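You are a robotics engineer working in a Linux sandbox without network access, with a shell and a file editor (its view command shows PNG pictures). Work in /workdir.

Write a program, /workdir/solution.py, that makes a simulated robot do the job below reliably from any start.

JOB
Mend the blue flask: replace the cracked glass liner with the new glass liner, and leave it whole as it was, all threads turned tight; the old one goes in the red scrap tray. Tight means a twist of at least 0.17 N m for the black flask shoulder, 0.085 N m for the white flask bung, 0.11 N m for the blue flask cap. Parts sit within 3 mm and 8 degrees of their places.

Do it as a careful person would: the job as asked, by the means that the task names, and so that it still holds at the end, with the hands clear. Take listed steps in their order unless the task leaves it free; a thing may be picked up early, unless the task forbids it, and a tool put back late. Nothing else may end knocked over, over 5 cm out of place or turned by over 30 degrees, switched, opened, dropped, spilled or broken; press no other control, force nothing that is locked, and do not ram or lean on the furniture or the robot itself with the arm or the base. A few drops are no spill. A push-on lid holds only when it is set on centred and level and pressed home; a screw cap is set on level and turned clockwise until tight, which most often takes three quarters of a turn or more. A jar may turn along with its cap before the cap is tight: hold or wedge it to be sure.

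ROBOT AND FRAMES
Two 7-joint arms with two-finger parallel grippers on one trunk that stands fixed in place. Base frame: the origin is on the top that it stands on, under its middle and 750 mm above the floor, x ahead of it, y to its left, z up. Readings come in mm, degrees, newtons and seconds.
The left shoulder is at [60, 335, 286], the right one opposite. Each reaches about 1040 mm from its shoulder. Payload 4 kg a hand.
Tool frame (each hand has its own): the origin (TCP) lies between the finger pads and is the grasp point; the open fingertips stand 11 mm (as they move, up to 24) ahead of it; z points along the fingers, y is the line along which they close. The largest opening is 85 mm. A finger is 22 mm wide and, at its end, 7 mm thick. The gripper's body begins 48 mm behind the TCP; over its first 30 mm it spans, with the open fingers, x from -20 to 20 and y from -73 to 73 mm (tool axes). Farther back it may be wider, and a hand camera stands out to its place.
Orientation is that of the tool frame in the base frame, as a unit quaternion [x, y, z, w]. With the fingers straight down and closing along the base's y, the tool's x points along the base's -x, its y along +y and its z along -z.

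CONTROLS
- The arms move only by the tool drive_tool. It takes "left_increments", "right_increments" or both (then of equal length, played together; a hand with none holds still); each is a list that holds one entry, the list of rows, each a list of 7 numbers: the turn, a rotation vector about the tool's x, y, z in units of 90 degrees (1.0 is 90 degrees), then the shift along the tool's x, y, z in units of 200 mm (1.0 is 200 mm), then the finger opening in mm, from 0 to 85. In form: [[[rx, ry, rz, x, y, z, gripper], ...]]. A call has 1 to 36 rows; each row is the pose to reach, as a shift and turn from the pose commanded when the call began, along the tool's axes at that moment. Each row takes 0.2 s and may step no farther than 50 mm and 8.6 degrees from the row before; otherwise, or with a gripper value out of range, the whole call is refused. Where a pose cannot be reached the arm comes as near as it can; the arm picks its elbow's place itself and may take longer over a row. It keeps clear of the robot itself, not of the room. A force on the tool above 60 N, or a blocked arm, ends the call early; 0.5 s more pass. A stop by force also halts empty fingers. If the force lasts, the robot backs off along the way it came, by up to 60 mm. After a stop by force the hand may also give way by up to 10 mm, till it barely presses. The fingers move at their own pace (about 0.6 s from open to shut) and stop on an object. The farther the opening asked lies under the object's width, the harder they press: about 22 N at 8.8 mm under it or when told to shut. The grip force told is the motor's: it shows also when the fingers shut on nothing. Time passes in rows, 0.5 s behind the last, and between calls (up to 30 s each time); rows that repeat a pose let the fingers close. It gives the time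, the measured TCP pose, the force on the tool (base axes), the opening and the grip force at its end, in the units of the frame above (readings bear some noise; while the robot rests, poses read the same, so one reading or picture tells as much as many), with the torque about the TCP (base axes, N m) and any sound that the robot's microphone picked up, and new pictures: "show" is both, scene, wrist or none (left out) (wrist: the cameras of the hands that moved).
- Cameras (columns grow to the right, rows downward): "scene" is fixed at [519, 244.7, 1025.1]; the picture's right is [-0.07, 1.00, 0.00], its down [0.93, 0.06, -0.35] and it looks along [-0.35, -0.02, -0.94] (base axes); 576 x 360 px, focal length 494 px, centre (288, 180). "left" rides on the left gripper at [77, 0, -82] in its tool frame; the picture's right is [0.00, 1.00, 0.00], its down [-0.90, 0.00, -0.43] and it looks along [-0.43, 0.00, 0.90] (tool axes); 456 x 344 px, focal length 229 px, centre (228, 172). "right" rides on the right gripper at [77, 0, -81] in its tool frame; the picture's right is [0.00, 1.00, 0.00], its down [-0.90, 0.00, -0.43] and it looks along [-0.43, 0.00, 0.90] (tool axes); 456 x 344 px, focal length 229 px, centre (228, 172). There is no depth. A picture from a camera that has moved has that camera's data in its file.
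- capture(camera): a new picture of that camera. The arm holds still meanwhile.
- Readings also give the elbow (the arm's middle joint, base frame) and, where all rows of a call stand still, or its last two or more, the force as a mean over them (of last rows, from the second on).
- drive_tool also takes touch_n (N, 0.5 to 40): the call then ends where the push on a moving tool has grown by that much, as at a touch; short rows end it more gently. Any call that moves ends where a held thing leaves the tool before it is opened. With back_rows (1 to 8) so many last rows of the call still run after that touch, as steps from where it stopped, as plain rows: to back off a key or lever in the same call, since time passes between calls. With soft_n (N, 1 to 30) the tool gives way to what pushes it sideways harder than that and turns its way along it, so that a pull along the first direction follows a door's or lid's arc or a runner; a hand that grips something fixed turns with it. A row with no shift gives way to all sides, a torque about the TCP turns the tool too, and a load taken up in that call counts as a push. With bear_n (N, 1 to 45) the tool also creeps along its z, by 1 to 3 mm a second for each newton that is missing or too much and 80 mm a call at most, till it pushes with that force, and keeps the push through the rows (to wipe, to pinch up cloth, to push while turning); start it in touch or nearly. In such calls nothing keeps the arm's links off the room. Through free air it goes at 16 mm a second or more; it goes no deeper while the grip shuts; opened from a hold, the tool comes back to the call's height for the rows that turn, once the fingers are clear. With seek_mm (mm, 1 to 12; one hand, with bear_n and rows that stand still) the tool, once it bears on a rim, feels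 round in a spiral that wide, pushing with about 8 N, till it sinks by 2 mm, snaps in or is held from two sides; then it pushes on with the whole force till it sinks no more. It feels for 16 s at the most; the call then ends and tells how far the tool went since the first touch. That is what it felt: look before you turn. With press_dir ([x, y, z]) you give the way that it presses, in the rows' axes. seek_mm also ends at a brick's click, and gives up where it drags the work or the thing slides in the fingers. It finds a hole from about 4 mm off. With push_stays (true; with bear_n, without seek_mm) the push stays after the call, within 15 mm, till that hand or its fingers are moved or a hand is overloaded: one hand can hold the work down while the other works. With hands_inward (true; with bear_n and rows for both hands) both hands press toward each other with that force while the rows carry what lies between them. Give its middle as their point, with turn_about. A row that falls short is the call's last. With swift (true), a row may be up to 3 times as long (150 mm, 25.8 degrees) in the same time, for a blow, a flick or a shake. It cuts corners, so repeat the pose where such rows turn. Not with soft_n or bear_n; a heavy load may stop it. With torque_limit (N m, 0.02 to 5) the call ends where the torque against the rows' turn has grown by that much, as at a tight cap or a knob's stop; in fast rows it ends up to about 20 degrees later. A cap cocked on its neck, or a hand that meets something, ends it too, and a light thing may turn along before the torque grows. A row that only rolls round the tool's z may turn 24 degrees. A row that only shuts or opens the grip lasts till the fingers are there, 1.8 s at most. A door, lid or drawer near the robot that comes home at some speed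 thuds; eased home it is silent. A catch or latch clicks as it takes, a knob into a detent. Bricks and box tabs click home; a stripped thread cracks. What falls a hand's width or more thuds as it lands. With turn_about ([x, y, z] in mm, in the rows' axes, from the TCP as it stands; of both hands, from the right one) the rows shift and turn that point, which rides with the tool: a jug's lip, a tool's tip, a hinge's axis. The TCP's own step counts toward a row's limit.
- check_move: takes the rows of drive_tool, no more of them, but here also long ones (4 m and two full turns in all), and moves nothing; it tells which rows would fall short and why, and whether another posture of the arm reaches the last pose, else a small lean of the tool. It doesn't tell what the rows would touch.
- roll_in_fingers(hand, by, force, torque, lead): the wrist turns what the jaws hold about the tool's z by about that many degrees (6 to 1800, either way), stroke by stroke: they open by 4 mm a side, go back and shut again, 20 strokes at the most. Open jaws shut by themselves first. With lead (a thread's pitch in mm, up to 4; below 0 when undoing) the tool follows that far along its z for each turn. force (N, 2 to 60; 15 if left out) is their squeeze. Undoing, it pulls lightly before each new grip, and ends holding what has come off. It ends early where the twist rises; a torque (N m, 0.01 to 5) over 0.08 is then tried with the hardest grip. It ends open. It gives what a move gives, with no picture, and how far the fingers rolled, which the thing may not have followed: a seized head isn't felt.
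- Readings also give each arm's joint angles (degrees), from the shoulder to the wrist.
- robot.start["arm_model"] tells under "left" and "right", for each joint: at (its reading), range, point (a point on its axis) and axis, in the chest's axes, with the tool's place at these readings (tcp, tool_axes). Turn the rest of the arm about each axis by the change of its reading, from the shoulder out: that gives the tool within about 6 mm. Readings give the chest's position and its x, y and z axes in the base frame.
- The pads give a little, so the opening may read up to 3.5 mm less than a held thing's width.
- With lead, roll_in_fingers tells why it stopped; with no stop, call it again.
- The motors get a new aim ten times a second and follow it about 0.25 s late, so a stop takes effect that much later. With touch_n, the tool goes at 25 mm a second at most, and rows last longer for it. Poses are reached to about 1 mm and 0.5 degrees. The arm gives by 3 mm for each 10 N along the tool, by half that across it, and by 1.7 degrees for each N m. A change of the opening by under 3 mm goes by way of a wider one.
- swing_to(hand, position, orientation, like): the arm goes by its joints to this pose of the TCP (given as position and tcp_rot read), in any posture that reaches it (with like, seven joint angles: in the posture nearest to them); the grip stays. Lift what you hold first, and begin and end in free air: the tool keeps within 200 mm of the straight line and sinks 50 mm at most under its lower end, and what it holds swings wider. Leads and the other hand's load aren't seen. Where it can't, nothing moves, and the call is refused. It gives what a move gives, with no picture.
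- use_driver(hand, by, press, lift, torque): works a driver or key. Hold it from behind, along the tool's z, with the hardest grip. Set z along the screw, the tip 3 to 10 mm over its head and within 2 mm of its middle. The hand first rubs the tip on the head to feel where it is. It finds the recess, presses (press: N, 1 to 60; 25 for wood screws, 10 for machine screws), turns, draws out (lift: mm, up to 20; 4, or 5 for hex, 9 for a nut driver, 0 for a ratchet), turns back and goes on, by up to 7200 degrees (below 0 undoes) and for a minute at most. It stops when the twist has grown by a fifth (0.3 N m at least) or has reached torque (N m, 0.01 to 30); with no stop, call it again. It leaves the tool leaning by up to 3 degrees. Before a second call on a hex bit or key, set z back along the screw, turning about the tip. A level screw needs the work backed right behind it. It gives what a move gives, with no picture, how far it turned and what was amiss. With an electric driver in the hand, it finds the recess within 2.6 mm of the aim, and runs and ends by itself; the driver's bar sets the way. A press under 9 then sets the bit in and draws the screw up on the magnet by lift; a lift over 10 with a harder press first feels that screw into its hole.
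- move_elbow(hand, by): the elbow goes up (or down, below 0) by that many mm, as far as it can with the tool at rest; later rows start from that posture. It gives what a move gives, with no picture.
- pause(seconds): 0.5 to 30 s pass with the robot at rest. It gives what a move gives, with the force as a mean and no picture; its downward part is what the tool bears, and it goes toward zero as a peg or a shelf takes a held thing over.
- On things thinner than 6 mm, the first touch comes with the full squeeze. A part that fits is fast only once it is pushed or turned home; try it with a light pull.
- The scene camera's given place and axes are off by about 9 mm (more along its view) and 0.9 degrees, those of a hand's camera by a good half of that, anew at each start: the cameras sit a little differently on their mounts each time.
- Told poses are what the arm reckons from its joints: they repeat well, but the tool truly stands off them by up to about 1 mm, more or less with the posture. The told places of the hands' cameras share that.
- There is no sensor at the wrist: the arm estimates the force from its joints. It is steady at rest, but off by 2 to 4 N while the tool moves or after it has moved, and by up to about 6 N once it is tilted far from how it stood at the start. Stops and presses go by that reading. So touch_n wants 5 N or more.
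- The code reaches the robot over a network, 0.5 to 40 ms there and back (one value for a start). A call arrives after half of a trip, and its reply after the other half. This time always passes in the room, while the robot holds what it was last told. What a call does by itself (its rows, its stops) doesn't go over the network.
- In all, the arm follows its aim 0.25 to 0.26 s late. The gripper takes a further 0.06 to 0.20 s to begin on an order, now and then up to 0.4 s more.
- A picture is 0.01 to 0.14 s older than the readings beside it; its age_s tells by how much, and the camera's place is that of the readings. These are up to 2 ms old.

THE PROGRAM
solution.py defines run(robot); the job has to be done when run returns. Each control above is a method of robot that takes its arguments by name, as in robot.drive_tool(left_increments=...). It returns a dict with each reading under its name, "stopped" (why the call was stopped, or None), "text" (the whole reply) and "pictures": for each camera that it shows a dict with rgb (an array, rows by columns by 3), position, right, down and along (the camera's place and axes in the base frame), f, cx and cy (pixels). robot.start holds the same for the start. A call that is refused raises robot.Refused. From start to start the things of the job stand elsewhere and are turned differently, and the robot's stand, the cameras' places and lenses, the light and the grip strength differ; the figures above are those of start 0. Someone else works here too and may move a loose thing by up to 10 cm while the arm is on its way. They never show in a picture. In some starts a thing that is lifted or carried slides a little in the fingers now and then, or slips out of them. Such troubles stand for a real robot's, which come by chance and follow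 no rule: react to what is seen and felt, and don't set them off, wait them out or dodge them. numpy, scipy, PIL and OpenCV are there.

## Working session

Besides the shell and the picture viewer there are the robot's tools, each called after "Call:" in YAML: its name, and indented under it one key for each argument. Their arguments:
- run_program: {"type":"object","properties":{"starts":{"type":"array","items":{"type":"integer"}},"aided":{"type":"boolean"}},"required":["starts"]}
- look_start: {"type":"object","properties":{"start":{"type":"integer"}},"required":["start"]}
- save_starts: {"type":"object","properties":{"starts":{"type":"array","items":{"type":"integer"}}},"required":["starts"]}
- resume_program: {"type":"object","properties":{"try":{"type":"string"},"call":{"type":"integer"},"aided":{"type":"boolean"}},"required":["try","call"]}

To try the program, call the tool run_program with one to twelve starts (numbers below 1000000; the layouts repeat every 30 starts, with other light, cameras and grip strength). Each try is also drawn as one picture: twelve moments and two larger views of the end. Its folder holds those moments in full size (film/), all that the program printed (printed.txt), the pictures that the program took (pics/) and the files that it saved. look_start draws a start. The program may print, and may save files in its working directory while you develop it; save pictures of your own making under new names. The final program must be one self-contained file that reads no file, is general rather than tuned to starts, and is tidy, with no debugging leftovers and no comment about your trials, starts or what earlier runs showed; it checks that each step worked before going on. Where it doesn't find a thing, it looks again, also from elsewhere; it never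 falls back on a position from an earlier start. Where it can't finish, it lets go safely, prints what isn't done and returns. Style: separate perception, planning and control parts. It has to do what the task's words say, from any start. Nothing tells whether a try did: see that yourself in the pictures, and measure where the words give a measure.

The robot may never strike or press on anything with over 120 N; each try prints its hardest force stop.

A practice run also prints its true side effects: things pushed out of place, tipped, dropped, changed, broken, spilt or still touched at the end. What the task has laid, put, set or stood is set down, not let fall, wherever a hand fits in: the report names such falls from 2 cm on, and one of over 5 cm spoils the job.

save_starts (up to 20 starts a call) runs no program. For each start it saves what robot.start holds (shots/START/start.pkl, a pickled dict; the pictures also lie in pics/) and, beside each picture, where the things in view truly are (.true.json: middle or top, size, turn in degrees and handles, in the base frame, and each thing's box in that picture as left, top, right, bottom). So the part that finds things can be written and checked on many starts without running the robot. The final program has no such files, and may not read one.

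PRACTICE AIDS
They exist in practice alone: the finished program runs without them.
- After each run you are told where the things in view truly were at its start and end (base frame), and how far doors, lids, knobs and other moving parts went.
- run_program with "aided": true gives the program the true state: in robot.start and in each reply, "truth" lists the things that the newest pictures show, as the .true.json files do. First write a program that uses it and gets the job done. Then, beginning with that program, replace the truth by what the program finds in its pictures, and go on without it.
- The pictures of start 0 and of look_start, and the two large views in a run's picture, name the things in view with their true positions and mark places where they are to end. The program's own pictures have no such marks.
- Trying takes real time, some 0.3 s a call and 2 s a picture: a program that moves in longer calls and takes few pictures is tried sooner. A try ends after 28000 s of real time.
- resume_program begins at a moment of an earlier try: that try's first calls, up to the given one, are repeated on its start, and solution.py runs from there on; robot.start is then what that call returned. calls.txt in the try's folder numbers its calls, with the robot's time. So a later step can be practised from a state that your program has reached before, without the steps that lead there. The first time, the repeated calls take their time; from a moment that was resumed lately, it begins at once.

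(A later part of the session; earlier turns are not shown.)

```bash
cd /workdir && cat src/c_planning.py src/d_control.py
```

```text
# ----------------------------------------------------------------------------
# Planning
# ----------------------------------------------------------------------------

UPPER_ARM, FOREARM, WRIST_TO_TCP = 420.8, 314.4, 309.5
FOLDED, STRETCHED = 252.0, 728.0        # shoulder to wrist
WRIST_BEND = 112.0
# The wrist's roll runs out where the hand camera is toward the arm's own foot,
# so a yaw is counted from the bearing of the arm and kept within this range.
ROLL_RANGE = (-310.0, -50.0)
SAFE_GAP = 6.0
SHUT, WIDE = 0.0, 85.0
# Heights of the TCP: over the flask, with a liner in the hand, and over everything.
CRUISE, HOIST, ALOFT = 235.0, 330.0, 420.0

MAST = [((0, 0, 0), (0, 0, 80), 48), ((-80, 0, 105), (50, 0, 105), 30),
        ((-10, 0, 110), (-165, 0, 730), 24)]
MAST_RING = Post(np.array([-45.0, 0.0]), 60.0, 0.0)     # looks much like a liner's mouth

# An upright line on which a hand works, and the things that it may come near there.
Stand = namedtuple("Stand", "xy heights opening ignore", defaults=((),))


def height_to_carry(load):
    """The height of the TCP at which a load passes over the open flask."""
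    return min(HOIST, max(CRUISE, 200.0 + load.hang)) if load else CRUISE


def hand_spheres(point, axes, opening, load=None):
    """The hand and what hangs from it, as (centres, radii)."""
    fingers = [(0, side * y, z, radius) for side in (-1, 1) for y, z, radius in (
        (opening / 2 + 2, 8, 11), (opening / 2 + 10, -18, 16), (opening / 4 + 36, -58, 24))]
    body = [(0, 0, -100, 44), (-22, 0, -115, 34), (0, 0, -150, 42), (0, 0, -200, 42),
            (0, 0, -255, 48), (0, 0, -310, 52)]
    cameras = [(82, 0, -100, 25), (58, 28, -163, 24), (58, -28, -163, 24)]
    spheres = np.array(fingers + body + cameras, float)
    centres, radii = point + spheres[:, :3] @ axes.T, spheres[:, 3]
    drops = np.arange(load.hang - load.radius, 0.0, -25.0) if load else np.zeros(0)
    return (np.vstack([centres, point - drops[:, None] * UP]),
            np.append(radii, [load.radius for _ in drops]))


def gap_to_capsules(centres, radii, capsules):
    a, b, thick = (np.array(column, float) for column in zip(*capsules))
    line, offset = b - a, centres[:, None] - a
    part = np.clip((offset * line).sum(-1) / np.maximum((line * line).sum(-1), 1e-9), 0, 1)
    gaps = np.linalg.norm(offset - part[..., None] * line, axis=-1) - thick - radii[:, None]
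    return float(gaps.min())


def gap_to_posts(centres, radii, posts):
    """posts: rows of x, y, radius and height of things that stand on the bench."""
    if not len(posts):
        return math.inf
    aside = np.linalg.norm(centres[:, None, :2] - posts[:, :2], axis=-1) - posts[:, 2]
    above = centres[:, None, 2] - posts[:, 3]
    gaps = np.where(aside > 0, np.hypot(aside, np.maximum(above, 0)), np.maximum(aside, above))
    return float((gaps - radii[:, None]).min())


def longest_run(values, passes):
    """The longest unbroken run of values that pass a test."""
    runs, count = ndimage.label([passes(value) for value in values])
    return values[runs == 1 + np.argmax(np.bincount(runs)[1:])] if count else values[:0]


class Arm:
    """What one arm can reach, with its elbow held high."""

    def __init__(self, side, start):
        model = start["arm_model"][side]
        self.outward = 1.0 if side == "left" else -1.0
        self.foot = (np.array(model["point"][0]) + start["chest position"])[:2]
        self.shoulder = at(self.foot, model["point"][1][2] + start["chest position"][2])

    def bearing(self, xy):
        return bearing(np.asarray(xy)[:2] - self.foot)

    def yaws(self, xy, step=10.0):
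        """The yaws that the wrist allows over a place."""
        return self.bearing(xy) + np.arange(ROLL_RANGE[0], ROLL_RANGE[1] + 1, step)

    def rest(self):
        """A pose high up and out of the other arm's way."""
        direction = 45.0 * self.outward
        return Pose(at(self.foot + 280.0 * heading(direction), 450.0), direction - 180.0)

    def elbow(self, wrist):
        line = wrist - self.shoulder
        span = np.clip(np.linalg.norm(line), FOLDED - 40, STRETCHED)
        along = line / np.linalg.norm(line)
        across = UP - along * along[2]
        across /= max(np.linalg.norm(across), 1e-6)
        ahead = (UPPER_ARM ** 2 - FOREARM ** 2 + span ** 2) / (2 * span)
        return self.shoulder + along * ahead + across * math.sqrt(UPPER_ARM ** 2 - ahead ** 2)

    def slack(self, point, axes):
        """How far a pose lies inside the arm's reach; below 0 it is outside."""
        wrist = point - WRIST_TO_TCP * axes[:, 2]
        span = distance(wrist, self.shoulder)
        forearm = wrist - self.elbow(wrist)
        bend = math.degrees(math.acos(np.clip(forearm @ axes[:, 2] / np.linalg.norm(forearm), -1, 1)))
        return min(span - FOLDED, STRETCHED - span, 3.0 * (WRIST_BEND - bend))

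    def eased(self, pose):
        """(point, axes) of a pose, tipped toward or away from the arm just enough to be in reach."""
        axes = attitude(pose.yaw, pose.lean)
        hinge = at(heading(self.bearing(pose.point) + 90.0), 0.0)
        for angle in sorted(np.arange(-30.0, 30.1, 0.5), key=abs):
            tipped = Rotation.from_rotvec(angle * hinge, degrees=True).as_matrix() @ axes
            if self.slack(pose.point, tipped) >= 0:
                return pose.point, tipped
        return pose.point, axes

    def links(self, pose):
        """Upper arm, forearm and hand as capsules."""
        wrist = at(pose.point, pose.point[2] + WRIST_TO_TCP)
        elbow = self.elbow(wrist)
        return [(self.shoulder, elbow, 46.0), (elbow, wrist, 50.0), (wrist, pose.point, 90.0)]


class Planner:
    """Chooses arms, grips, places and paths among the things that are known to be there."""

    def __init__(self, start):
        self.arms = {side: Arm(side, start) for side in ("left", "right")}
        self.resting = {side: arm.links(arm.rest()) for side, arm in self.arms.items()}
        self.fixtures = MAST + [(at(arm.foot, 0.0), arm.shoulder, 50.0) for arm in self.arms.values()]
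        self.things = {}
        self.clutter = np.zeros((0, 4))

    def place_of(self, name):
        return self.things[name][0].xy

    def posts(self, ignore=()):
        return [post for name, group in self.things.items() if name not in ignore for post in group]

    def sides_by_distance(self, xy):
        return sorted(self.arms, key=lambda side: distance(self.arms[side].foot, xy))

    def take_clutter(self, clutter):
        """Keep the clutter that is none of the known things."""
        for post in self.posts() + [Post(np.array(foot[:2]), size + 20.0, 0.0) for foot, _, size in self.fixtures]:
            clutter = clutter[np.linalg.norm(clutter[:, :2] - post.xy, axis=1) > post.radius + 10.0]
        self.clutter = clutter

    def gap(self, side, point, axes, opening, ignore=(), load=None):
        """The least gap from the hand to the robot and the known things, the other arm at rest."""
        centres, radii = hand_spheres(point, axes, opening, load)
        robot = self.fixtures + self.resting["right" if side == "left" else "left"]
        posts = np.reshape([(*post.xy, post.radius, post.top) for post in self.posts(ignore)], (-1, 4))
        return min(gap_to_capsules(centres, radii, robot), gap_to_posts(centres, radii, posts))

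    def room(self, point, axes, opening, load=None):
        """The least gap from the hand to the clutter."""
        near = np.abs(self.clutter[:, :2] - point[:2]).max(1) < 170.0
        return gap_to_posts(*hand_spheres(point, axes, opening, load), self.clutter[near])

    def grade(self, side, stand, yaw, lean=0.0):
        """The lesser of slack and spare gap at a stand; below 0 it cannot be worked."""
        axes = attitude(yaw, lean)
        return min(min(self.arms[side].slack(at(stand.xy, z), axes),
                       self.gap(side, at(stand.xy, z), axes, stand.opening, stand.ignore) - SAFE_GAP)
                   for z in stand.heights)

    def best_yaw(self, side, stand, lean=0.0):
        """(grade, room, yaw) for the yaw that leaves the hand most space at a stand."""
        arm, lowest = self.arms[side], at(stand.xy, min(stand.heights))
        options = [(self.grade(side, stand, yaw, lean),
                    self.room(lowest, attitude(yaw, lean), stand.opening), yaw)
                   for yaw in arm.yaws(stand.xy)]
        return max(options, key=lambda option: (
            option[0] >= 0, 2.0 * min(option[0], 30.0) + min(option[1], 30.0)
            - 0.05 * abs(option[2] - arm.bearing(stand.xy) + 180.0)))

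    def yaw_at(self, side, stand, lean=0.0):
        grade, _, yaw = self.best_yaw(side, stand, lean)
        if grade < -SAFE_GAP:
            raise Failure(f"the {side} hand has no room to work at {np.round(stand.xy)}")
        return yaw

    def stroke(self, side, stand, widest=120.0):
        """(low, high): the yaws between which a hand turns a thread, or None."""
        arm = self.arms[side]
        yaws = longest_run(arm.yaws(stand.xy, 5.0), lambda yaw: self.grade(side, stand, yaw) >= 0)[1:-1]
        if len(yaws) < 7:
            return None
        half = min(yaws[-1] - yaws[0], widest) / 2
        middle = np.clip(arm.bearing(stand.xy) - 180.0, yaws[0] + half, yaws[-1] - half)
        return middle - half, middle + half

    def turner(self, stand):
        """The side that turns a thread most easily."""
        def ease(side):
            stroke = self.stroke(side, stand)
            if stroke is None:
                return -math.inf
            slack = self.arms[side].slack(at(stand.xy, min(stand.heights)), attitude(stroke[0]))
            return stroke[1] - stroke[0] + 2.0 * min(slack, 50.0)

        side = max(self.sides_by_distance(stand.xy), key=ease)
        if ease(side) == -math.inf:
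            raise Failure("no hand can turn the flask's top")
        return side

    def carrier(self, sides, load, *stands):
        """(side, lean) for a hand that works at all the stands with one lean."""
        options = [(min(30.0, *(self.best_yaw(side, stand, lean)[0] for stand in stands)), side, lean)
                   for side in sides for lean in ((0.0,) if load.drum else (0.0, 8.0, 16.0, 24.0))]
        grade, side, lean = max(options, key=lambda option: (option[0] >= 0, option[0] - 1.3 * option[2]))
        if grade < -SAFE_GAP:
            raise Failure(f"no hand can carry {load.name} from where it is")
        return side, lean

    def parking(self, side, load, near):
        """A free place on the bench where a hand can set a load down, or None."""
        arm = self.arms[side]
        places = grid(near, 560.0, 14.0).reshape(-1, 2)
        spans = np.linalg.norm(places - arm.foot, axis=1)
        places = places[(spans > 275.0) & (spans < 660.0) & (places[:, 0] > arm.foot[0])]
        free = cKDTree(self.clutter[:, :2]).query(places)[0]
        cost = np.linalg.norm(places - near, axis=1) - 2.0 * np.minimum(free, 100.0)
        for post in self.posts():
            apart = np.linalg.norm(places - post.xy, axis=1)
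            free = np.minimum(free, apart - max(post.radius, 45.0))
        if NEW_LINER.name in self.things:
            cost -= 1.5 * np.minimum(np.linalg.norm(places - self.place_of(NEW_LINER.name), axis=1), 220.0)
        for xy in places[free > 55.0][np.argsort(cost[free > 55.0])][:60]:
            grade, room, _ = self.best_yaw(side, Stand(xy, (load.hang, 120.0), load.opening))
            if grade >= 10.0 and room >= 10.0:
                return xy
        return None

    def viewpoints(self, side, xy, z):
        """Three poses from which a hand sees a place from different sides, or none."""
        arm = self.arms[side]

        def free(pose):
            point, axes = arm.eased(pose)
            return (arm.slack(point, axes) >= 0 and axes[2, 2] < -0.95
                    and self.gap(side, point, axes, WIDE) >= SAFE_GAP)

        for ahead in (0.0, 30.0, 60.0, 90.0):
            point = at(xy + (ahead, 0.0), z)
            yaws = longest_run(arm.yaws(point), lambda yaw: free(Pose(point, yaw)))
            if len(yaws) >= 8:
                return [Pose(point, yaw) for yaw in np.linspace(yaws[0], yaws[-1], 3)]
        return []

    def lookouts(self, side, xy):
        """High poses that overlook an arm's part of the bench, the nearest to a place first."""
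        arm = self.arms[side]
        poses = [Pose(at(arm.foot + radius * heading(direction), ALOFT), direction - 180.0 + roll)
                 for direction in range(-70, 71, 35) for radius, roll in ((260.0, 0.0), (340.0, 70.0))]
        return sorted((pose for pose in poses
                       if self.grade(side, Stand(pose.point[:2], (ALOFT,), WIDE), pose.yaw) >= 0),
                      key=lambda pose: distance(pose.point[:2], xy))

    def path(self, side, begin, end, height, opening, ignore=(), load=None):
        """Poses that rise to a height, cross over and sink again."""
        arm = self.arms[side]
        keep_off = min(230.0, *(distance(pose.point[:2], arm.foot) for pose in (begin, end)))
        rolls = [pose.yaw - arm.bearing(pose.point) for pose in (begin, end)]

        def crossing(part, turning, level, bulge):
            first, last = (at(pose.point, max(level, pose.point[2])) for pose in (begin, end))
            point = first + part * (last - first) + (bulge * math.sin(math.pi * part), 0.0, 0.0)
            stretch = max(1.0, keep_off / distance(point[:2], arm.foot))
            point = at(arm.foot + (point[:2] - arm.foot) * stretch, point[2])
            return Pose(point, arm.bearing(point) + np.interp(part, turning, rolls),
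                        np.interp(part, turning, (begin.lean, end.lean)))

        def crowding(poses):
            spots = [arm.eased(pose) for pose in poses]
            return sum(3.0 * max(0.0, 20.0 - self.gap(side, *spot, opening, ignore, load))
                       + max(0.0, -self.room(*spot, opening, load)) for spot in spots)

        best = None
        for level, bulge in ((height, 0.0), (height, 50.0), (height, 110.0), (max(height, HOIST), 0.0)):
            for turning in ((0.0, 1.0), (0.0, 0.1), (0.9, 1.0), (0.4, 0.6)):
                parts = np.union1d(np.linspace(0.0, 1.0, 11), np.linspace(*turning, 9))
                poses = [crossing(part, turning, level, bulge) for part in parts]
                cost = crowding(poses) / len(poses)
                if cost == 0.0:
                    return poses + [end]
                cost += 0.02 * (bulge + level - height) + 0.5 * (turning != (0.0, 1.0))
                if best is None or cost < best[0]:
                    best = cost, poses
        return best[1] + [end]
# ----------------------------------------------------------------------------
# Control
# ----------------------------------------------------------------------------

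MAX_CALLS = 1500
MAX_ROWS, ROW_SHIFT, ROW_TURN = 36, 40.0, 8.0


class Link:
    """The calls to the robot and its latest readings."""

    def __init__(self, robot):
        self.robot = robot
        self.readings = dict(robot.start)
        self.calls_left = MAX_CALLS

    def call(self, name, **arguments):
        self.calls_left -= 1
        if self.calls_left < 0:
            raise Failure("the job takes far too long")
        try:
            reply = getattr(self.robot, name)(**arguments)
        except self.robot.Refused as refusal:
            raise Failure(f"the robot refused {name}: {refusal}") from None
        self.readings.update(reply)
        return reply

    def look(self, camera, lens=None):
        return View(self.call("capture", camera=camera)["pictures"][camera], lens)


class Hand:
    """Moves one hand.  `pose` is where it is meant to be; rows count from `aim`."""

    def __init__(self, link, planner, side):
        self.link, self.planner, self.side = link, planner, side
        self.arm = planner.arms[side]
        self.lens = Lens()
        self.opening, self.load, self.at_rest = WIDE, None, False
        self.aim, self.pose = (self.point, self.axes), Pose(self.point, self.yaw)

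    def reading(self, name):
        return self.link.readings[f"{self.side}_{name}"]

    @property
    def point(self):
        return np.array(self.reading("position"), float)

    @property
    def axes(self):
        return Rotation.from_quat(self.reading("tcp_rot")).as_matrix()

    @property
    def yaw(self):
        """The measured yaw, counted as the wrist has wound it."""
        wound = self.arm.bearing(self.point) - self.arm.outward * self.reading("joint angles")[6] - 180.0
        return wound + wrapped(bearing(self.axes[:, 1]) - 90.0 - wound)

    def take_reading(self):
        """Go on from where the hand is measured to be."""
        self.aim, self.pose = (self.point, self.axes), Pose(self.point, self.yaw, self.pose.lean)

    def holds(self, load):
        return load.widths[0] <= self.reading("grip_width") <= load.widths[1] and self.opening == SHUT

    def check_load(self):
        if self.load and not self.holds(self.load):
            lost, self.load = self.load, None
            raise Slipped(f"{lost.name} slipped out of the fingers")

    def look(self):
        return self.link.look(self.side, self.lens)

    def look_from(self, pose):
        self.travel(pose, min(pose.point[2], HOIST))
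        return self.look()

    # -- rows

    def play(self, rows, **options):
        """Run rows of a turn (degrees) and a shift (mm); gives the reason if they were cut short."""
        self.at_rest = False
        rows = [[*map(float, np.divide(turn, 90.0)), *map(float, np.divide(shift, 200.0)), self.opening]
                for turn, shift in rows]
        stopped = self.link.call("drive_tool", **{f"{self.side}_increments": [rows]}, **options)["stopped"]
        if stopped:
            self.take_reading()
        return stopped

    def stay(self, rows=1, **options):
        return self.play([(np.zeros(3), np.zeros(3))] * rows, **options)

    def move(self, poses, step=ROW_SHIFT, **options):
        """Run through poses on straight lines; gives the reason if that was cut short."""
        spots = stepped(self.aim, [self.arm.eased(pose) for pose in poses], step)
        while spots:
            point, axes = self.aim
            rows = [(turn_between(axes, turned), axes.T @ (place - point)) for place, turned in spots]
            count = next((k for k, row in enumerate(rows) if np.linalg.norm(row[0]) > 170.0), len(rows))
            count = min(count, MAX_ROWS)
            stopped = self.play(rows[:count], **options)
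            if stopped:
                return stopped
            self.aim, spots = spots[count - 1], spots[count:]
        self.pose = poses[-1]
        return None

    # -- moves in free air

    def follow(self, route, tolerance=1.0, step=ROW_SHIFT):
        """Follow the poses that route() gives, and make sure that the last one is reached."""
        for _ in range(4):
            poses = route()
            stopped = self.move(poses, step)
            self.check_load()
            if not stopped:
                return self.settle(tolerance)
            if "left the tool" not in stopped:
                break
        raise Failure(f"the {self.side} arm is held up on its way: {stopped}")

    def settle(self, tolerance):
        point, axes = self.aim
        for attempt in range(4):
            off = distance(self.point, point), np.linalg.norm(turn_between(self.axes, axes))
            if max(off) <= tolerance:
                return
            if attempt == 0:
                self.stay()
            else:
                self.aim = self.point, self.axes
                self.move([self.pose] * 2)
        if distance(self.point, point) > tolerance + 3.0:
            self.take_reading()
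            raise Failure(f"the {self.side} hand does not get to {point.round()}")

    def go(self, pose, tolerance=1.0, step=ROW_SHIFT):
        self.follow(lambda: [pose], tolerance, step)

    def rise(self, z, step=ROW_SHIFT):
        self.go(self.pose._replace(point=at(self.pose.point, z)), 2.5, step)

    def travel(self, pose, height, ignore=(), tolerance=2.5):
        """Go to a pose by way of a safe height, and arrive with the elbow up."""
        opening = max(self.opening, self.reading("grip_width"))
        self.follow(lambda: self.planner.path(self.side, self.pose, pose, height, opening, ignore, self.load),
                    tolerance)
        sag = self.arm.elbow(self.point - WRIST_TO_TCP * self.axes[:, 2])[2] - self.reading("elbow")[2]
        if sag > 40.0:
            self.link.call("move_elbow", hand=self.side, by=float(sag))
            self.settle(tolerance)

    def rest(self):
        """Fold the arm out of the way."""
        if not self.at_rest:
            self.travel(self.arm.rest(), 380.0, tolerance=5.0)
            self.at_rest = True

    # -- moves in touch

    def lower(self, z, step, expected=None, touch=7.0):
        """Sink to a height; gives the height at which something was met, or None.

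        A touch away from the expected height counts once it is felt a second time.
        """
        def above(height):
            return line._replace(point=at(line.point, height))

        line, met = self.pose, expected
        for _ in range(6):
            stopped = self.move([above(z)], step, touch_n=touch)
            self.check_load()
            if not stopped:
                return None
            self.pose = above(self.point[2])
            if "left the tool" in stopped:
                continue
            if met is not None and abs(self.point[2] - met) < 2.0:
                break
            met = self.point[2]
            self.move([above(met + 4.0)], 4.0)
            step = min(step, 2.0)
        return self.pose.point[2]

    def grip(self, opening):
        self.opening, self.load = float(opening), None
        if self.stay():
            self.stay()

    def take(self, load):
        """Shut the fingers; tells whether they hold the load."""
        self.grip(SHUT)
        self.load = load if self.holds(load) else None
        return self.load is not None

    def twist(self, by, push, step=12.0, **options):
        """Turn anticlockwise about the upright tool while it pushes; gives the reason of a stop."""
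        turns = np.linspace(0.0, -by, math.ceil(abs(by) / step) + 1)[1:] if by else np.zeros(7)
        stopped = self.play([((0.0, 0.0, turn), np.zeros(3)) for turn in turns], bear_n=push, **options)
        self.take_reading()
        return stopped

    def bear(self, push):
        self.twist(0.0, push)

    def let_go(self, opening):
        """Ease off a push, then open the fingers."""
        if self.reading("wrist_force")[2] > 12.0:
            self.bear(3.0)
        self.grip(opening)

    def roll(self, yaw):
        """Raise the open hand a little and turn it about the upright tool."""
        by = yaw - self.pose.yaw
        turns = np.linspace(0.0, -by, math.ceil(abs(by) / 20.0) + 1)
        self.play([((0.0, 0.0, turn), (0.0, 0.0, -8.0)) for turn in turns])
        self.take_reading()


def stepped(origin, spots, step):
    """(point, axes) along straight lines through spots, no two farther apart than a row."""
    rows = []
    for point, axes in spots:
        turn = turn_between(origin[1], axes)
        count = max(1, math.ceil(distance(point, origin[0]) / step), math.ceil(np.linalg.norm(turn) / ROW_TURN))
        rows += [(origin[0] + part * (point - origin[0]),
                  origin[1] @ Rotation.from_rotvec(part * turn, degrees=True).as_matrix())
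                 for part in np.arange(1, count + 1) / count]
        origin = point, axes
    return rows
```

```bash
cd /workdir && cat src/e_search.py src/f_job.py; cat tools/log.py tools/p.sh tools/ed.py tools/mk.sh tools/off.py
```

```text
# ----------------------------------------------------------------------------
# Looking for things
# ----------------------------------------------------------------------------

class Scout:
    """Moves the cameras about, and tells the planner what they have found."""

    def __init__(self, link, planner):
        self.link, self.planner = link, planner
        self.hands = {side: Hand(link, planner, side) for side in planner.arms}
        self.flask_axis = {}        # as each hand has measured it
        self.overview = []

    def hand(self, side):
        """A hand to work with, once the other one is out of its way."""
        for other in self.hands.values():
            if other.side != side:
                other.rest()
        return self.hands[side]

    def search(self, what, spot, views, near, sides):
        """Add pictures from one place after another until spot(views) finds something."""
        found = spot(views) if views else None
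        for side in sides:
            for pose in self.planner.lookouts(side, near):
                if found is not None:
                    return found
                views.append(self.hand(side).look_from(pose))
                found = spot(views)
        if found is None:
            raise Failure(f"{what} is nowhere to be seen")
        return found

    def survey(self):
        """Find the flask, the new liner and the tray, and map the rest of the bench."""
        views = [View(self.link.readings["pictures"]["scene"])]
        for hand in sorted(self.hands.values(), key=lambda hand: -hand.arm.outward * hand.point[1]):
            hand.rest()
        views.append(self.link.look("scene"))
        xy = self.search(FLASK, spot_flask, views, (0.0, 0.0), list(self.hands))
        self.planner.things[FLASK] = flask_posts(xy, CAP.top)
        for side in self.planner.sides_by_distance(xy):
            self.study_flask(side)
        if not self.flask_axis:
            raise Failure("the flask cannot be made out from close by")
        xy = self.planner.place_of(FLASK)
        self.find_new_liner(self.overview, xy, (250.0, 480.0))
        self.find_tray(self.overview, xy, (250.0, 520.0), list(self.flask_axis))
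        self.map_clutter()

    def study_flask(self, side):
        """Measure the flask's axis from all round, and with it how the hand's camera sits."""
        xy, views = self.planner.place_of(FLASK), []
        for z, order in ((HOIST, 1), (CRUISE, -1)):
            for pose in self.planner.viewpoints(side, xy, z)[::order]:
                views.append(self.hand(side).look_from(pose))
            if not views:
                return
            places = grid(xy, 110.0, 4.0)
            xy, _ = peak(places, sum(drum_likeness(view, CAP, places) for view in views))
            xy, share = fit_outline(views, CAP, xy, calibrate=True)
            if share < 0.25:
                return
            self.planner.things[FLASK] = flask_posts(xy, CAP.top)
        self.flask_axis[side] = xy
        self.overview += views

    def map_clutter(self):
        self.planner.take_clutter(clutter_of(self.overview, self.planner.fixtures))

    def find_new_liner(self, views, near, reach):
        def spot(views):
            elsewhere = self.planner.posts([NEW_LINER.name]) + [MAST_RING]
            return spot_liner(views, near, reach, elsewhere, clutter_of(views, self.planner.fixtures))

        sides = [side for side in self.planner.sides_by_distance(near) if side in self.flask_axis]
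        self.planner.things[NEW_LINER.name] = posts_of(
            NEW_LINER, self.search(NEW_LINER.name, spot, views, near, sides))

    def find_tray(self, views, near, reach, sides):
        xy = self.search(TRAY, lambda views: spot_tray(views, near, reach), views, near, sides)
        self.planner.things[TRAY] = posts_of(OLD_LINER, xy)

    def find_again(self, hand, load):
        """Look for a load that is no longer where it was."""
        near = self.planner.place_of(load.name)
        views = [hand.look_from(pose) for pose in self.planner.viewpoints(hand.side, near, HOIST)]
        if load.drum is None:
            return self.find_new_liner(views, near, 200.0)
        drum = lowered(load.drum, load.seat)
        self.planner.things[load.name] = posts_of(load, self.search(
            load.name, lambda views: locate(views[-3:], drum, near, 200.0), views, near, [hand.side]))

    def find_parking(self, side, load):
        """Pick a free place on the bench for a load, and keep it free."""
        def spot(_):
            self.map_clutter()
            return self.planner.parking(side, load, near)

        near = self.planner.place_of(FLASK)
        self.planner.things[load.name] = posts_of(
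            load, self.search(f"a free place for {load.name}", spot, self.overview, near, [side]))


# ----------------------------------------------------------------------------
# The job
# ----------------------------------------------------------------------------

THREAD_TURN, THREAD_RISE = 540.0, 5.0
# Fingers that shut on the cap at this height can then bear on the shoulder's ledge.
# A hard push there keeps the case from turning along in its holder.
CAP_GRIP, HARD_PUSH, LIGHT_PUSH = TOP.seat + TOP.hang, 40.0, 7.0
SHOULDER_GRIP = 159.5
TIGHT_TWIST = 0.28


class Job:
    """The steps of the repair."""

    def __init__(self, robot):
        self.link = Link(robot)
        self.planner = Planner(robot.start)
        self.scout = Scout(self.link, self.planner)
        self.turner = self.tight_height = None

    def steps(self):
        return [("find the things", self.prepare),
                ("take the top off", self.remove_top),
                ("take the upper rings off", self.remove_seals),
                ("take the buffer ring off", self.remove_buffer),
                ("put the cracked liner in the scrap tray", self.scrap_old_liner),
                ("put the new liner in", self.insert_new_liner),
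                ("put the buffer ring back", self.refit_buffer),
                ("put the upper rings back", self.refit_seals),
                ("put the top back", self.refit_top),
                ("screw the top tight", self.tighten_top)]

    def prepare(self):
        self.scout.survey()
        self.turner = self.planner.turner(self.at_flask(TOP, SHOULDER_GRIP, CAP_GRIP + THREAD_RISE))
        for load in (TOP, SEALS, BUFFER):
            self.scout.find_parking(self.turner, load)

    # -- moves that the steps share

    def at_flask(self, load, *heights):
        return Stand(self.planner.place_of(FLASK), heights, load.opening, (FLASK,))

    def on_bench(self, load, name):
        return Stand(self.planner.place_of(name), (load.hang, load.hang + 90.0), load.opening, (name,))

    def flask_reaches(self, top):
        self.planner.things[FLASK] = flask_posts(self.planner.place_of(FLASK), top)

    def on_axis(self, hand, z):
        return hand.pose._replace(point=at(self.scout.flask_axis[hand.side], z))

    def over_flask(self, hand, load, lean=0.0, yaw=None):
        """Bring a hand over the flask's axis."""
        height = height_to_carry(hand.load)
        if yaw is None:
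            yaw = self.planner.yaw_at(hand.side, self.at_flask(load, load.seat + load.hang - 5.0, 215.0), lean)
        hand.travel(Pose(self.on_axis(hand, height).point, yaw, lean), height)

    def reach_down(self, hand, z):
        """Sink the open fingers along the flask's axis."""
        hand.go(self.on_axis(hand, 215.0))
        if hand.lower(z, 5.0) is not None:
            raise Failure("the fingers do not pass over the flask")
        hand.settle(0.7)

    def set_down(self, hand, load, name, floor=0.0):
        """Stand a load on the place that is kept for it."""
        stand, lean, z = self.on_bench(load, name), hand.pose.lean, load.hang + floor
        yaw = self.planner.yaw_at(hand.side, stand, lean)
        hand.travel(Pose(at(stand.xy, z + 50.0), yaw, lean), height_to_carry(load), (name,))
        hand.lower(z - 5.0, 4.0, z)
        hand.grip(load.opening)
        hand.rise(CRUISE)

    def hover(self, hand, load, lean):
        """Bring the open fingers right over a load; tells whether it is where it was."""
        stand = self.on_bench(load, load.name)
        xy, yaw = stand.xy, self.planner.yaw_at(hand.side, stand, lean)
        hand.grip(load.opening)
        hand.travel(Pose(at(xy, CRUISE), yaw, lean), CRUISE)
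        for reach in (14.0, 8.0):
            xy = locate_load(hand.look(), load, xy, reach)
            if xy is None:
                hand.rise(CRUISE)
                return False
            hand.go(Pose(at(xy, height_of(load) + 45.0), yaw, lean))
        self.planner.things[load.name] = posts_of(load, xy)
        return True

    def fetch(self, load):
        """Pick a load up from the bench and bring it over the flask; gives the hand."""
        sides = sorted(self.scout.flask_axis, key=lambda side: side != self.turner)
        for _ in range(6):
            side, lean = self.planner.carrier(sides, load, self.on_bench(load, load.name), self.at_flask(
                load, load.seat + load.hang, CASE.top + load.hang + 15.0))
            hand = self.scout.hand(side)
            if not self.hover(hand, load, lean):
                self.scout.find_again(hand, load)
                continue
            if hand.lower(load.hang, 5.0) is None and hand.take(load):
                hand.rise(load.hang + 30.0, 10.0)
                del self.planner.things[load.name]
                self.over_flask(hand, load, lean)
                return hand
            hand.grip(load.opening)
            hand.rise(CRUISE)
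        raise Failure(f"{load.name} cannot be gripped")

    # -- the thread

    def stroke(self):
        return self.planner.stroke(self.turner, self.at_flask(TOP, SHOULDER_GRIP, CAP_GRIP + THREAD_RISE))

    def regrip(self, hand, yaw, z):
        """Take the top anew, at another yaw and height."""
        hand.let_go(TOP.opening)
        hand.roll(yaw)
        hand.go(self.on_axis(hand, z)._replace(yaw=yaw))
        hand.grip(SHUT)

    def bear_on_ledge(self, hand, yaw):
        """Hold the cap and push on the shoulder's ledge; gives the height of the TCP there."""
        for _ in range(3):
            self.regrip(hand, yaw, CAP_GRIP + 2.0)
            hand.bear(HARD_PUSH)
            if hand.reading("grip_width") < 2.0 * CAP.radius + 2.0 and hand.point[2] > SHOULDER_GRIP + 2.0:
                return hand.point[2]
        raise Failure("the fingertips find no hold on the shoulder")

    def unscrew(self, hand):
        """Break the shoulder's thread loose and run it out."""
        low, high = self.stroke()
        height = self.bear_on_ledge(hand, low)
        self.tight_height = self.tight_height or height
        turned = (height - self.tight_height) / THREAD_RISE * THREAD_TURN + min(high - low, 90.0)
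        hand.twist(min(high - low, 90.0), HARD_PUSH)
        while turned < THREAD_TURN + 140.0:
            self.regrip(hand, low, SHOULDER_GRIP + THREAD_RISE * min(turned / THREAD_TURN, 1.0))
            hand.twist(high - low, LIGHT_PUSH)
            turned += high - low

    # -- taking apart

    def remove_top(self):
        hand = self.scout.hand(self.turner)
        hand.grip(TOP.opening)
        self.over_flask(hand, TOP, yaw=self.stroke()[0])
        self.reach_down(hand, CAP_GRIP + 2.0)
        loose = CAP_GRIP + THREAD_RISE
        for _ in range(3):
            self.unscrew(hand)
            self.regrip(hand, sum(self.stroke()) / 2, loose)
            if not hand.take(TOP):
                raise Failure("the top cannot be gripped")
            hand.rise(loose + 50.0, 6.0)
            hand.rise(loose + 90.0)
            view = hand.look()
            if any(ring_seated(view, ring, self.scout.flask_axis[hand.side]) for ring in (CENTRING_RING, BUFFER_RING)):
                break
            hand.lower(loose - THREAD_RISE - 2.0, 4.0)
        else:
            raise Failure("the top does not come off")
        self.flask_reaches(LIP_SEAL.top)
        self.set_down(hand, TOP, TOP.name)

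    def remove_seals(self):
        hand = self.scout.hand(self.turner)
        hand.grip(SEALS.opening)
        self.over_flask(hand, SEALS)
        self.reach_down(hand, SEALS.seat + SEALS.hang)
        if not hand.take(SEALS):
            raise Failure("the upper rings cannot be gripped")
        hand.rise(215.0, 8.0)
        hand.look()
        self.set_down(hand, SEALS, SEALS.name)

    def remove_buffer(self):
        hand = self.scout.hand(self.turner)
        hand.grip(46.0)
        self.over_flask(hand, BUFFER)
        for _ in range(4):
            self.reach_down(hand, 159.5)
            hand.grip(34.5)
            hand.move([self.on_axis(hand, 178.0)], 10.0)
            hand.move([self.on_axis(hand, 191.0)] * 2)
            if hand.take(BUFFER):
                break
            hand.grip(46.0)
        else:
            raise Failure("the buffer ring does not come off")
        hand.rise(215.0, 12.0)
        hand.look()
        self.set_down(hand, BUFFER, BUFFER.name)

    def scrap_old_liner(self):
        load = OLD_LINER
        side, lean = self.planner.carrier(
            list(self.scout.flask_axis), load, self.at_flask(load, load.seat + load.hang, 240.0, HOIST),
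            self.on_bench(load, TRAY))
        hand = self.scout.hand(side)
        hand.grip(load.opening)
        self.over_flask(hand, load, lean)
        self.reach_down(hand, load.seat + load.hang)
        if not hand.take(load):
            raise Failure("the cracked liner cannot be gripped")
        hand.rise(HOIST, 12.0)
        self.flask_reaches(CASE.top)
        self.set_down(hand, load, TRAY, TRAY_FLOOR)
        hand.look()

    # -- putting together

    def insert_new_liner(self):
        load = NEW_LINER
        hand = self.fetch(load)
        seated = load.seat + load.hang
        hand.go(self.on_axis(hand, CASE.top + load.hang + 12.0), 0.6)
        hand.look()
        met = hand.lower(seated - 4.0, 5.0, seated)
        if met is not None and met > seated + 12.0:
            raise Failure("the new liner does not go in")
        hand.grip(load.opening)
        self.flask_reaches(LIP_SEAL.top)
        hand.rise(215.0)
        hand.look()

    def refit_buffer(self):
        hand = self.fetch(BUFFER)
        hand.go(self.on_axis(hand, 200.0), 0.6)
        hand.go(self.on_axis(hand, 191.0), 0.6)
        hand.grip(41.0)
        hand.look()
        hand.lower(185.0, 3.0)
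        hand.grip(46.0)
        hand.rise(215.0)
        print("green seated", ring_seated(hand.look(), BUFFER_RING, self.scout.flask_axis[hand.side]))

    def refit_seals(self):
        hand = self.fetch(SEALS)
        seated = SEALS.seat + SEALS.hang
        hand.go(self.on_axis(hand, 200.0), 0.6)
        met = hand.lower(seated - 4.0, 3.0, seated)
        hand.grip(SEALS.opening)
        hand.rise(215.0)
        view = hand.look()
        print("seals", met, [ring_seated(view, ring, self.scout.flask_axis[hand.side])
                             for ring in (BUFFER_RING, CENTRING_RING, LIP_SEAL)])

    def refit_top(self):
        hand = self.fetch(TOP)
        loose = CAP_GRIP + THREAD_RISE
        hand.go(self.on_axis(hand, LIP_SEAL.top + TOP.hang + 8.0), 0.6)
        met = hand.lower(loose - 5.0, 4.0, loose)
        print("top", met)
        hand.grip(TOP.opening)
        self.flask_reaches(CAP.top + THREAD_RISE)

    def tighten_top(self):
        hand = self.scout.hand(self.turner)
        low, high = self.stroke()
        turned = 0.0
        while turned < THREAD_TURN - 250.0:
            self.regrip(hand, high, CAP_GRIP + THREAD_RISE * (1.0 - turned / THREAD_TURN))
            hand.twist(low - high, LIGHT_PUSH)
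            turned += high - low
        for _ in range(8):
            height = self.bear_on_ledge(hand, high)
            stopped = hand.twist(low - high, HARD_PUSH, 8.0, torque_limit=TIGHT_TWIST)
            turned += high - hand.pose.yaw
            print("tighten", height, self.tight_height, turned, stopped)
            if stopped and high - hand.pose.yaw < 15.0:
                break
        hand.let_go(TOP.opening)
        hand.rise(CRUISE)
        hand.look()
        hand.rest()
        self.link.look("scene")


def run(robot):
    job = Job(robot)
    for name, step in job.steps():
        print("STEP", name)
        try:
            step()
        except Failure as failure:
            print("FAILED", name, failure)
            return


_call = Link.call
_n = [0]
def _tr(r):
    out = []
    for t in r.get('truth') or []:
        if 'centre' in t and any(k in t['name'] for k in ('liner','ring','seal','flask cap','shoulder','case','bung','scrap')):
            w = t['name'].split(); k = w[0] if w[-1] in ('liner', 'ring', 'seal') else w[-1]
            out.append(f"{k}:{[int(v) for v in t['centre']]}y{t['yaw']:.0f}t{t['tilt']}".replace(' ', ''))
    return ' '.join(out)
def logged(self, name, **kw):
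    r = _call(self, name, **kw); _n[0] += 1
    if name == 'capture':
        print(f"#{_n[0]} look {kw['camera']} {_tr(r)}"); return r
    side = kw.get('hand') or ('left' if 'left_increments' in kw else 'right')
    n = len(kw.get(side+'_increments',[[]])[0])
    opts = {k: v for k, v in kw.items() if 'increments' not in k and k != 'hand'}
    A = Rotation.from_quat(r[side+'_tcp_rot']).as_matrix()
    keys = ('time','left_','right_','chest','pictures','stopped')
    extra = ' | '.join(l[:110] for l in r['text'].splitlines() if not l.startswith(keys) and 'joints allow' not in l)
    print(f"#{_n[0]} [{r['time']:.1f}] {name[:5] if name!='drive_tool' else ''}{side[0]} n={n} {opts or ''} p={r[side+'_position']} yaw={bearing(A[:,1])-90:.0f} tilt={math.degrees(math.acos(min(1,-A[2,2]))):.1f} F={r[side+'_wrist_force']} w={r[side+'_grip_width']} {'STOP '+r['stopped'].split('): ')[-1][:40] if r['stopped'] else ''} {extra}")
    return r
Link.call = logged
#!/bin/sh
# p.sh run start [from [to]]
sed -e 's/ *\(left\|right\) joints allow a turn about the tool.s z of:/ Z/' -e 's/stopped in row/row/' -e 's/(\(left\|right\) hand): //' -e 's/drive //' /workdir/runs/$1_start$2/printed.txt | awk -v a=${3:-0} -v b=${4:-99999} '{ if (substr($1,1,1)=="#") n=substr($1,2)+0; if (n>=a && n<=b) print }' | cut -c1-${W:-200}
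def sub(p, a, b):
    p='/workdir/src/'+p
    s=open(p).read(); assert s.count(a)==1, (p, a[:60], s.count(a)); open(p,'w').write(s.replace(a,b))
def between(p, a, b, new):
    """replace from the start of a up to (not including) b"""
    p='/workdir/src/'+p
    s=open(p).read(); assert s.count(a)==1, (p, a, s.count(a)); i=s.index(a); j=s.index(b,i+1) if b else len(s)
    open(p,'w').write(s[:i]+new+s[j:])
#!/bin/sh
cd /workdir
(cat src/a_base.py src/b_perception.py; echo; echo; cat src/c_planning.py; echo; echo; cat src/d_control.py src/e_search.py src/f_job.py) > solution.py
for f in "$@"; do cat $f >> solution.py; done
python -c "import ast;ast.parse(open('solution.py').read())" && wc -l solution.py
"""offline helpers"""
import json,glob,pickle,re,sys,os
import numpy as np
from PIL import Image, ImageDraw
exec(''.join(open(f'/workdir/src/{n}').read() for n in ('a_base.py','b_perception.py','c_planning.py')))
def load(png, lens=None):
    d=json.load(open(png[:-4]+'.json')); d['rgb']=np.array(Image.open(png).convert('RGB'))
    v=View(d,lens); v.name=png; return v
def truth(s):
    T={}
    for f in glob.glob(f'/workdir/shots/{s%30}/pics/*.true.json'):
        for t in json.load(open(f))['things']: T[t['name']]=t
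    return T
def txy(s,key):
    for n,t in truth(s).items():
        if key in n: return np.array(t.get('centre',t.get('top'))[:2])
def overlay(view, pts, scale=3, colour=(255,255,0), im=None):
    im=im or Image.fromarray(view.rgb.astype(np.uint8)).resize((view.rgb.shape[1]*scale,view.rgb.shape[0]*scale),Image.BICUBIC)
    d=ImageDraw.Draw(im)
    for u,v in (np.asarray(pts)+.5)*scale:
        if np.isfinite(u): d.ellipse((u-1,v-1,u+1,v+1),fill=colour)
    return im
def montage(ims,cols,out):
    w=max(i.width for i in ims); h=max(i.height for i in ims)
    M=Image.new('RGB',(w*cols,h*((len(ims)+cols-1)//cols)))
    for i,im in enumerate(ims): M.paste(im,((i%cols)*w,(i//cols)*h))
    M.save(out)
```

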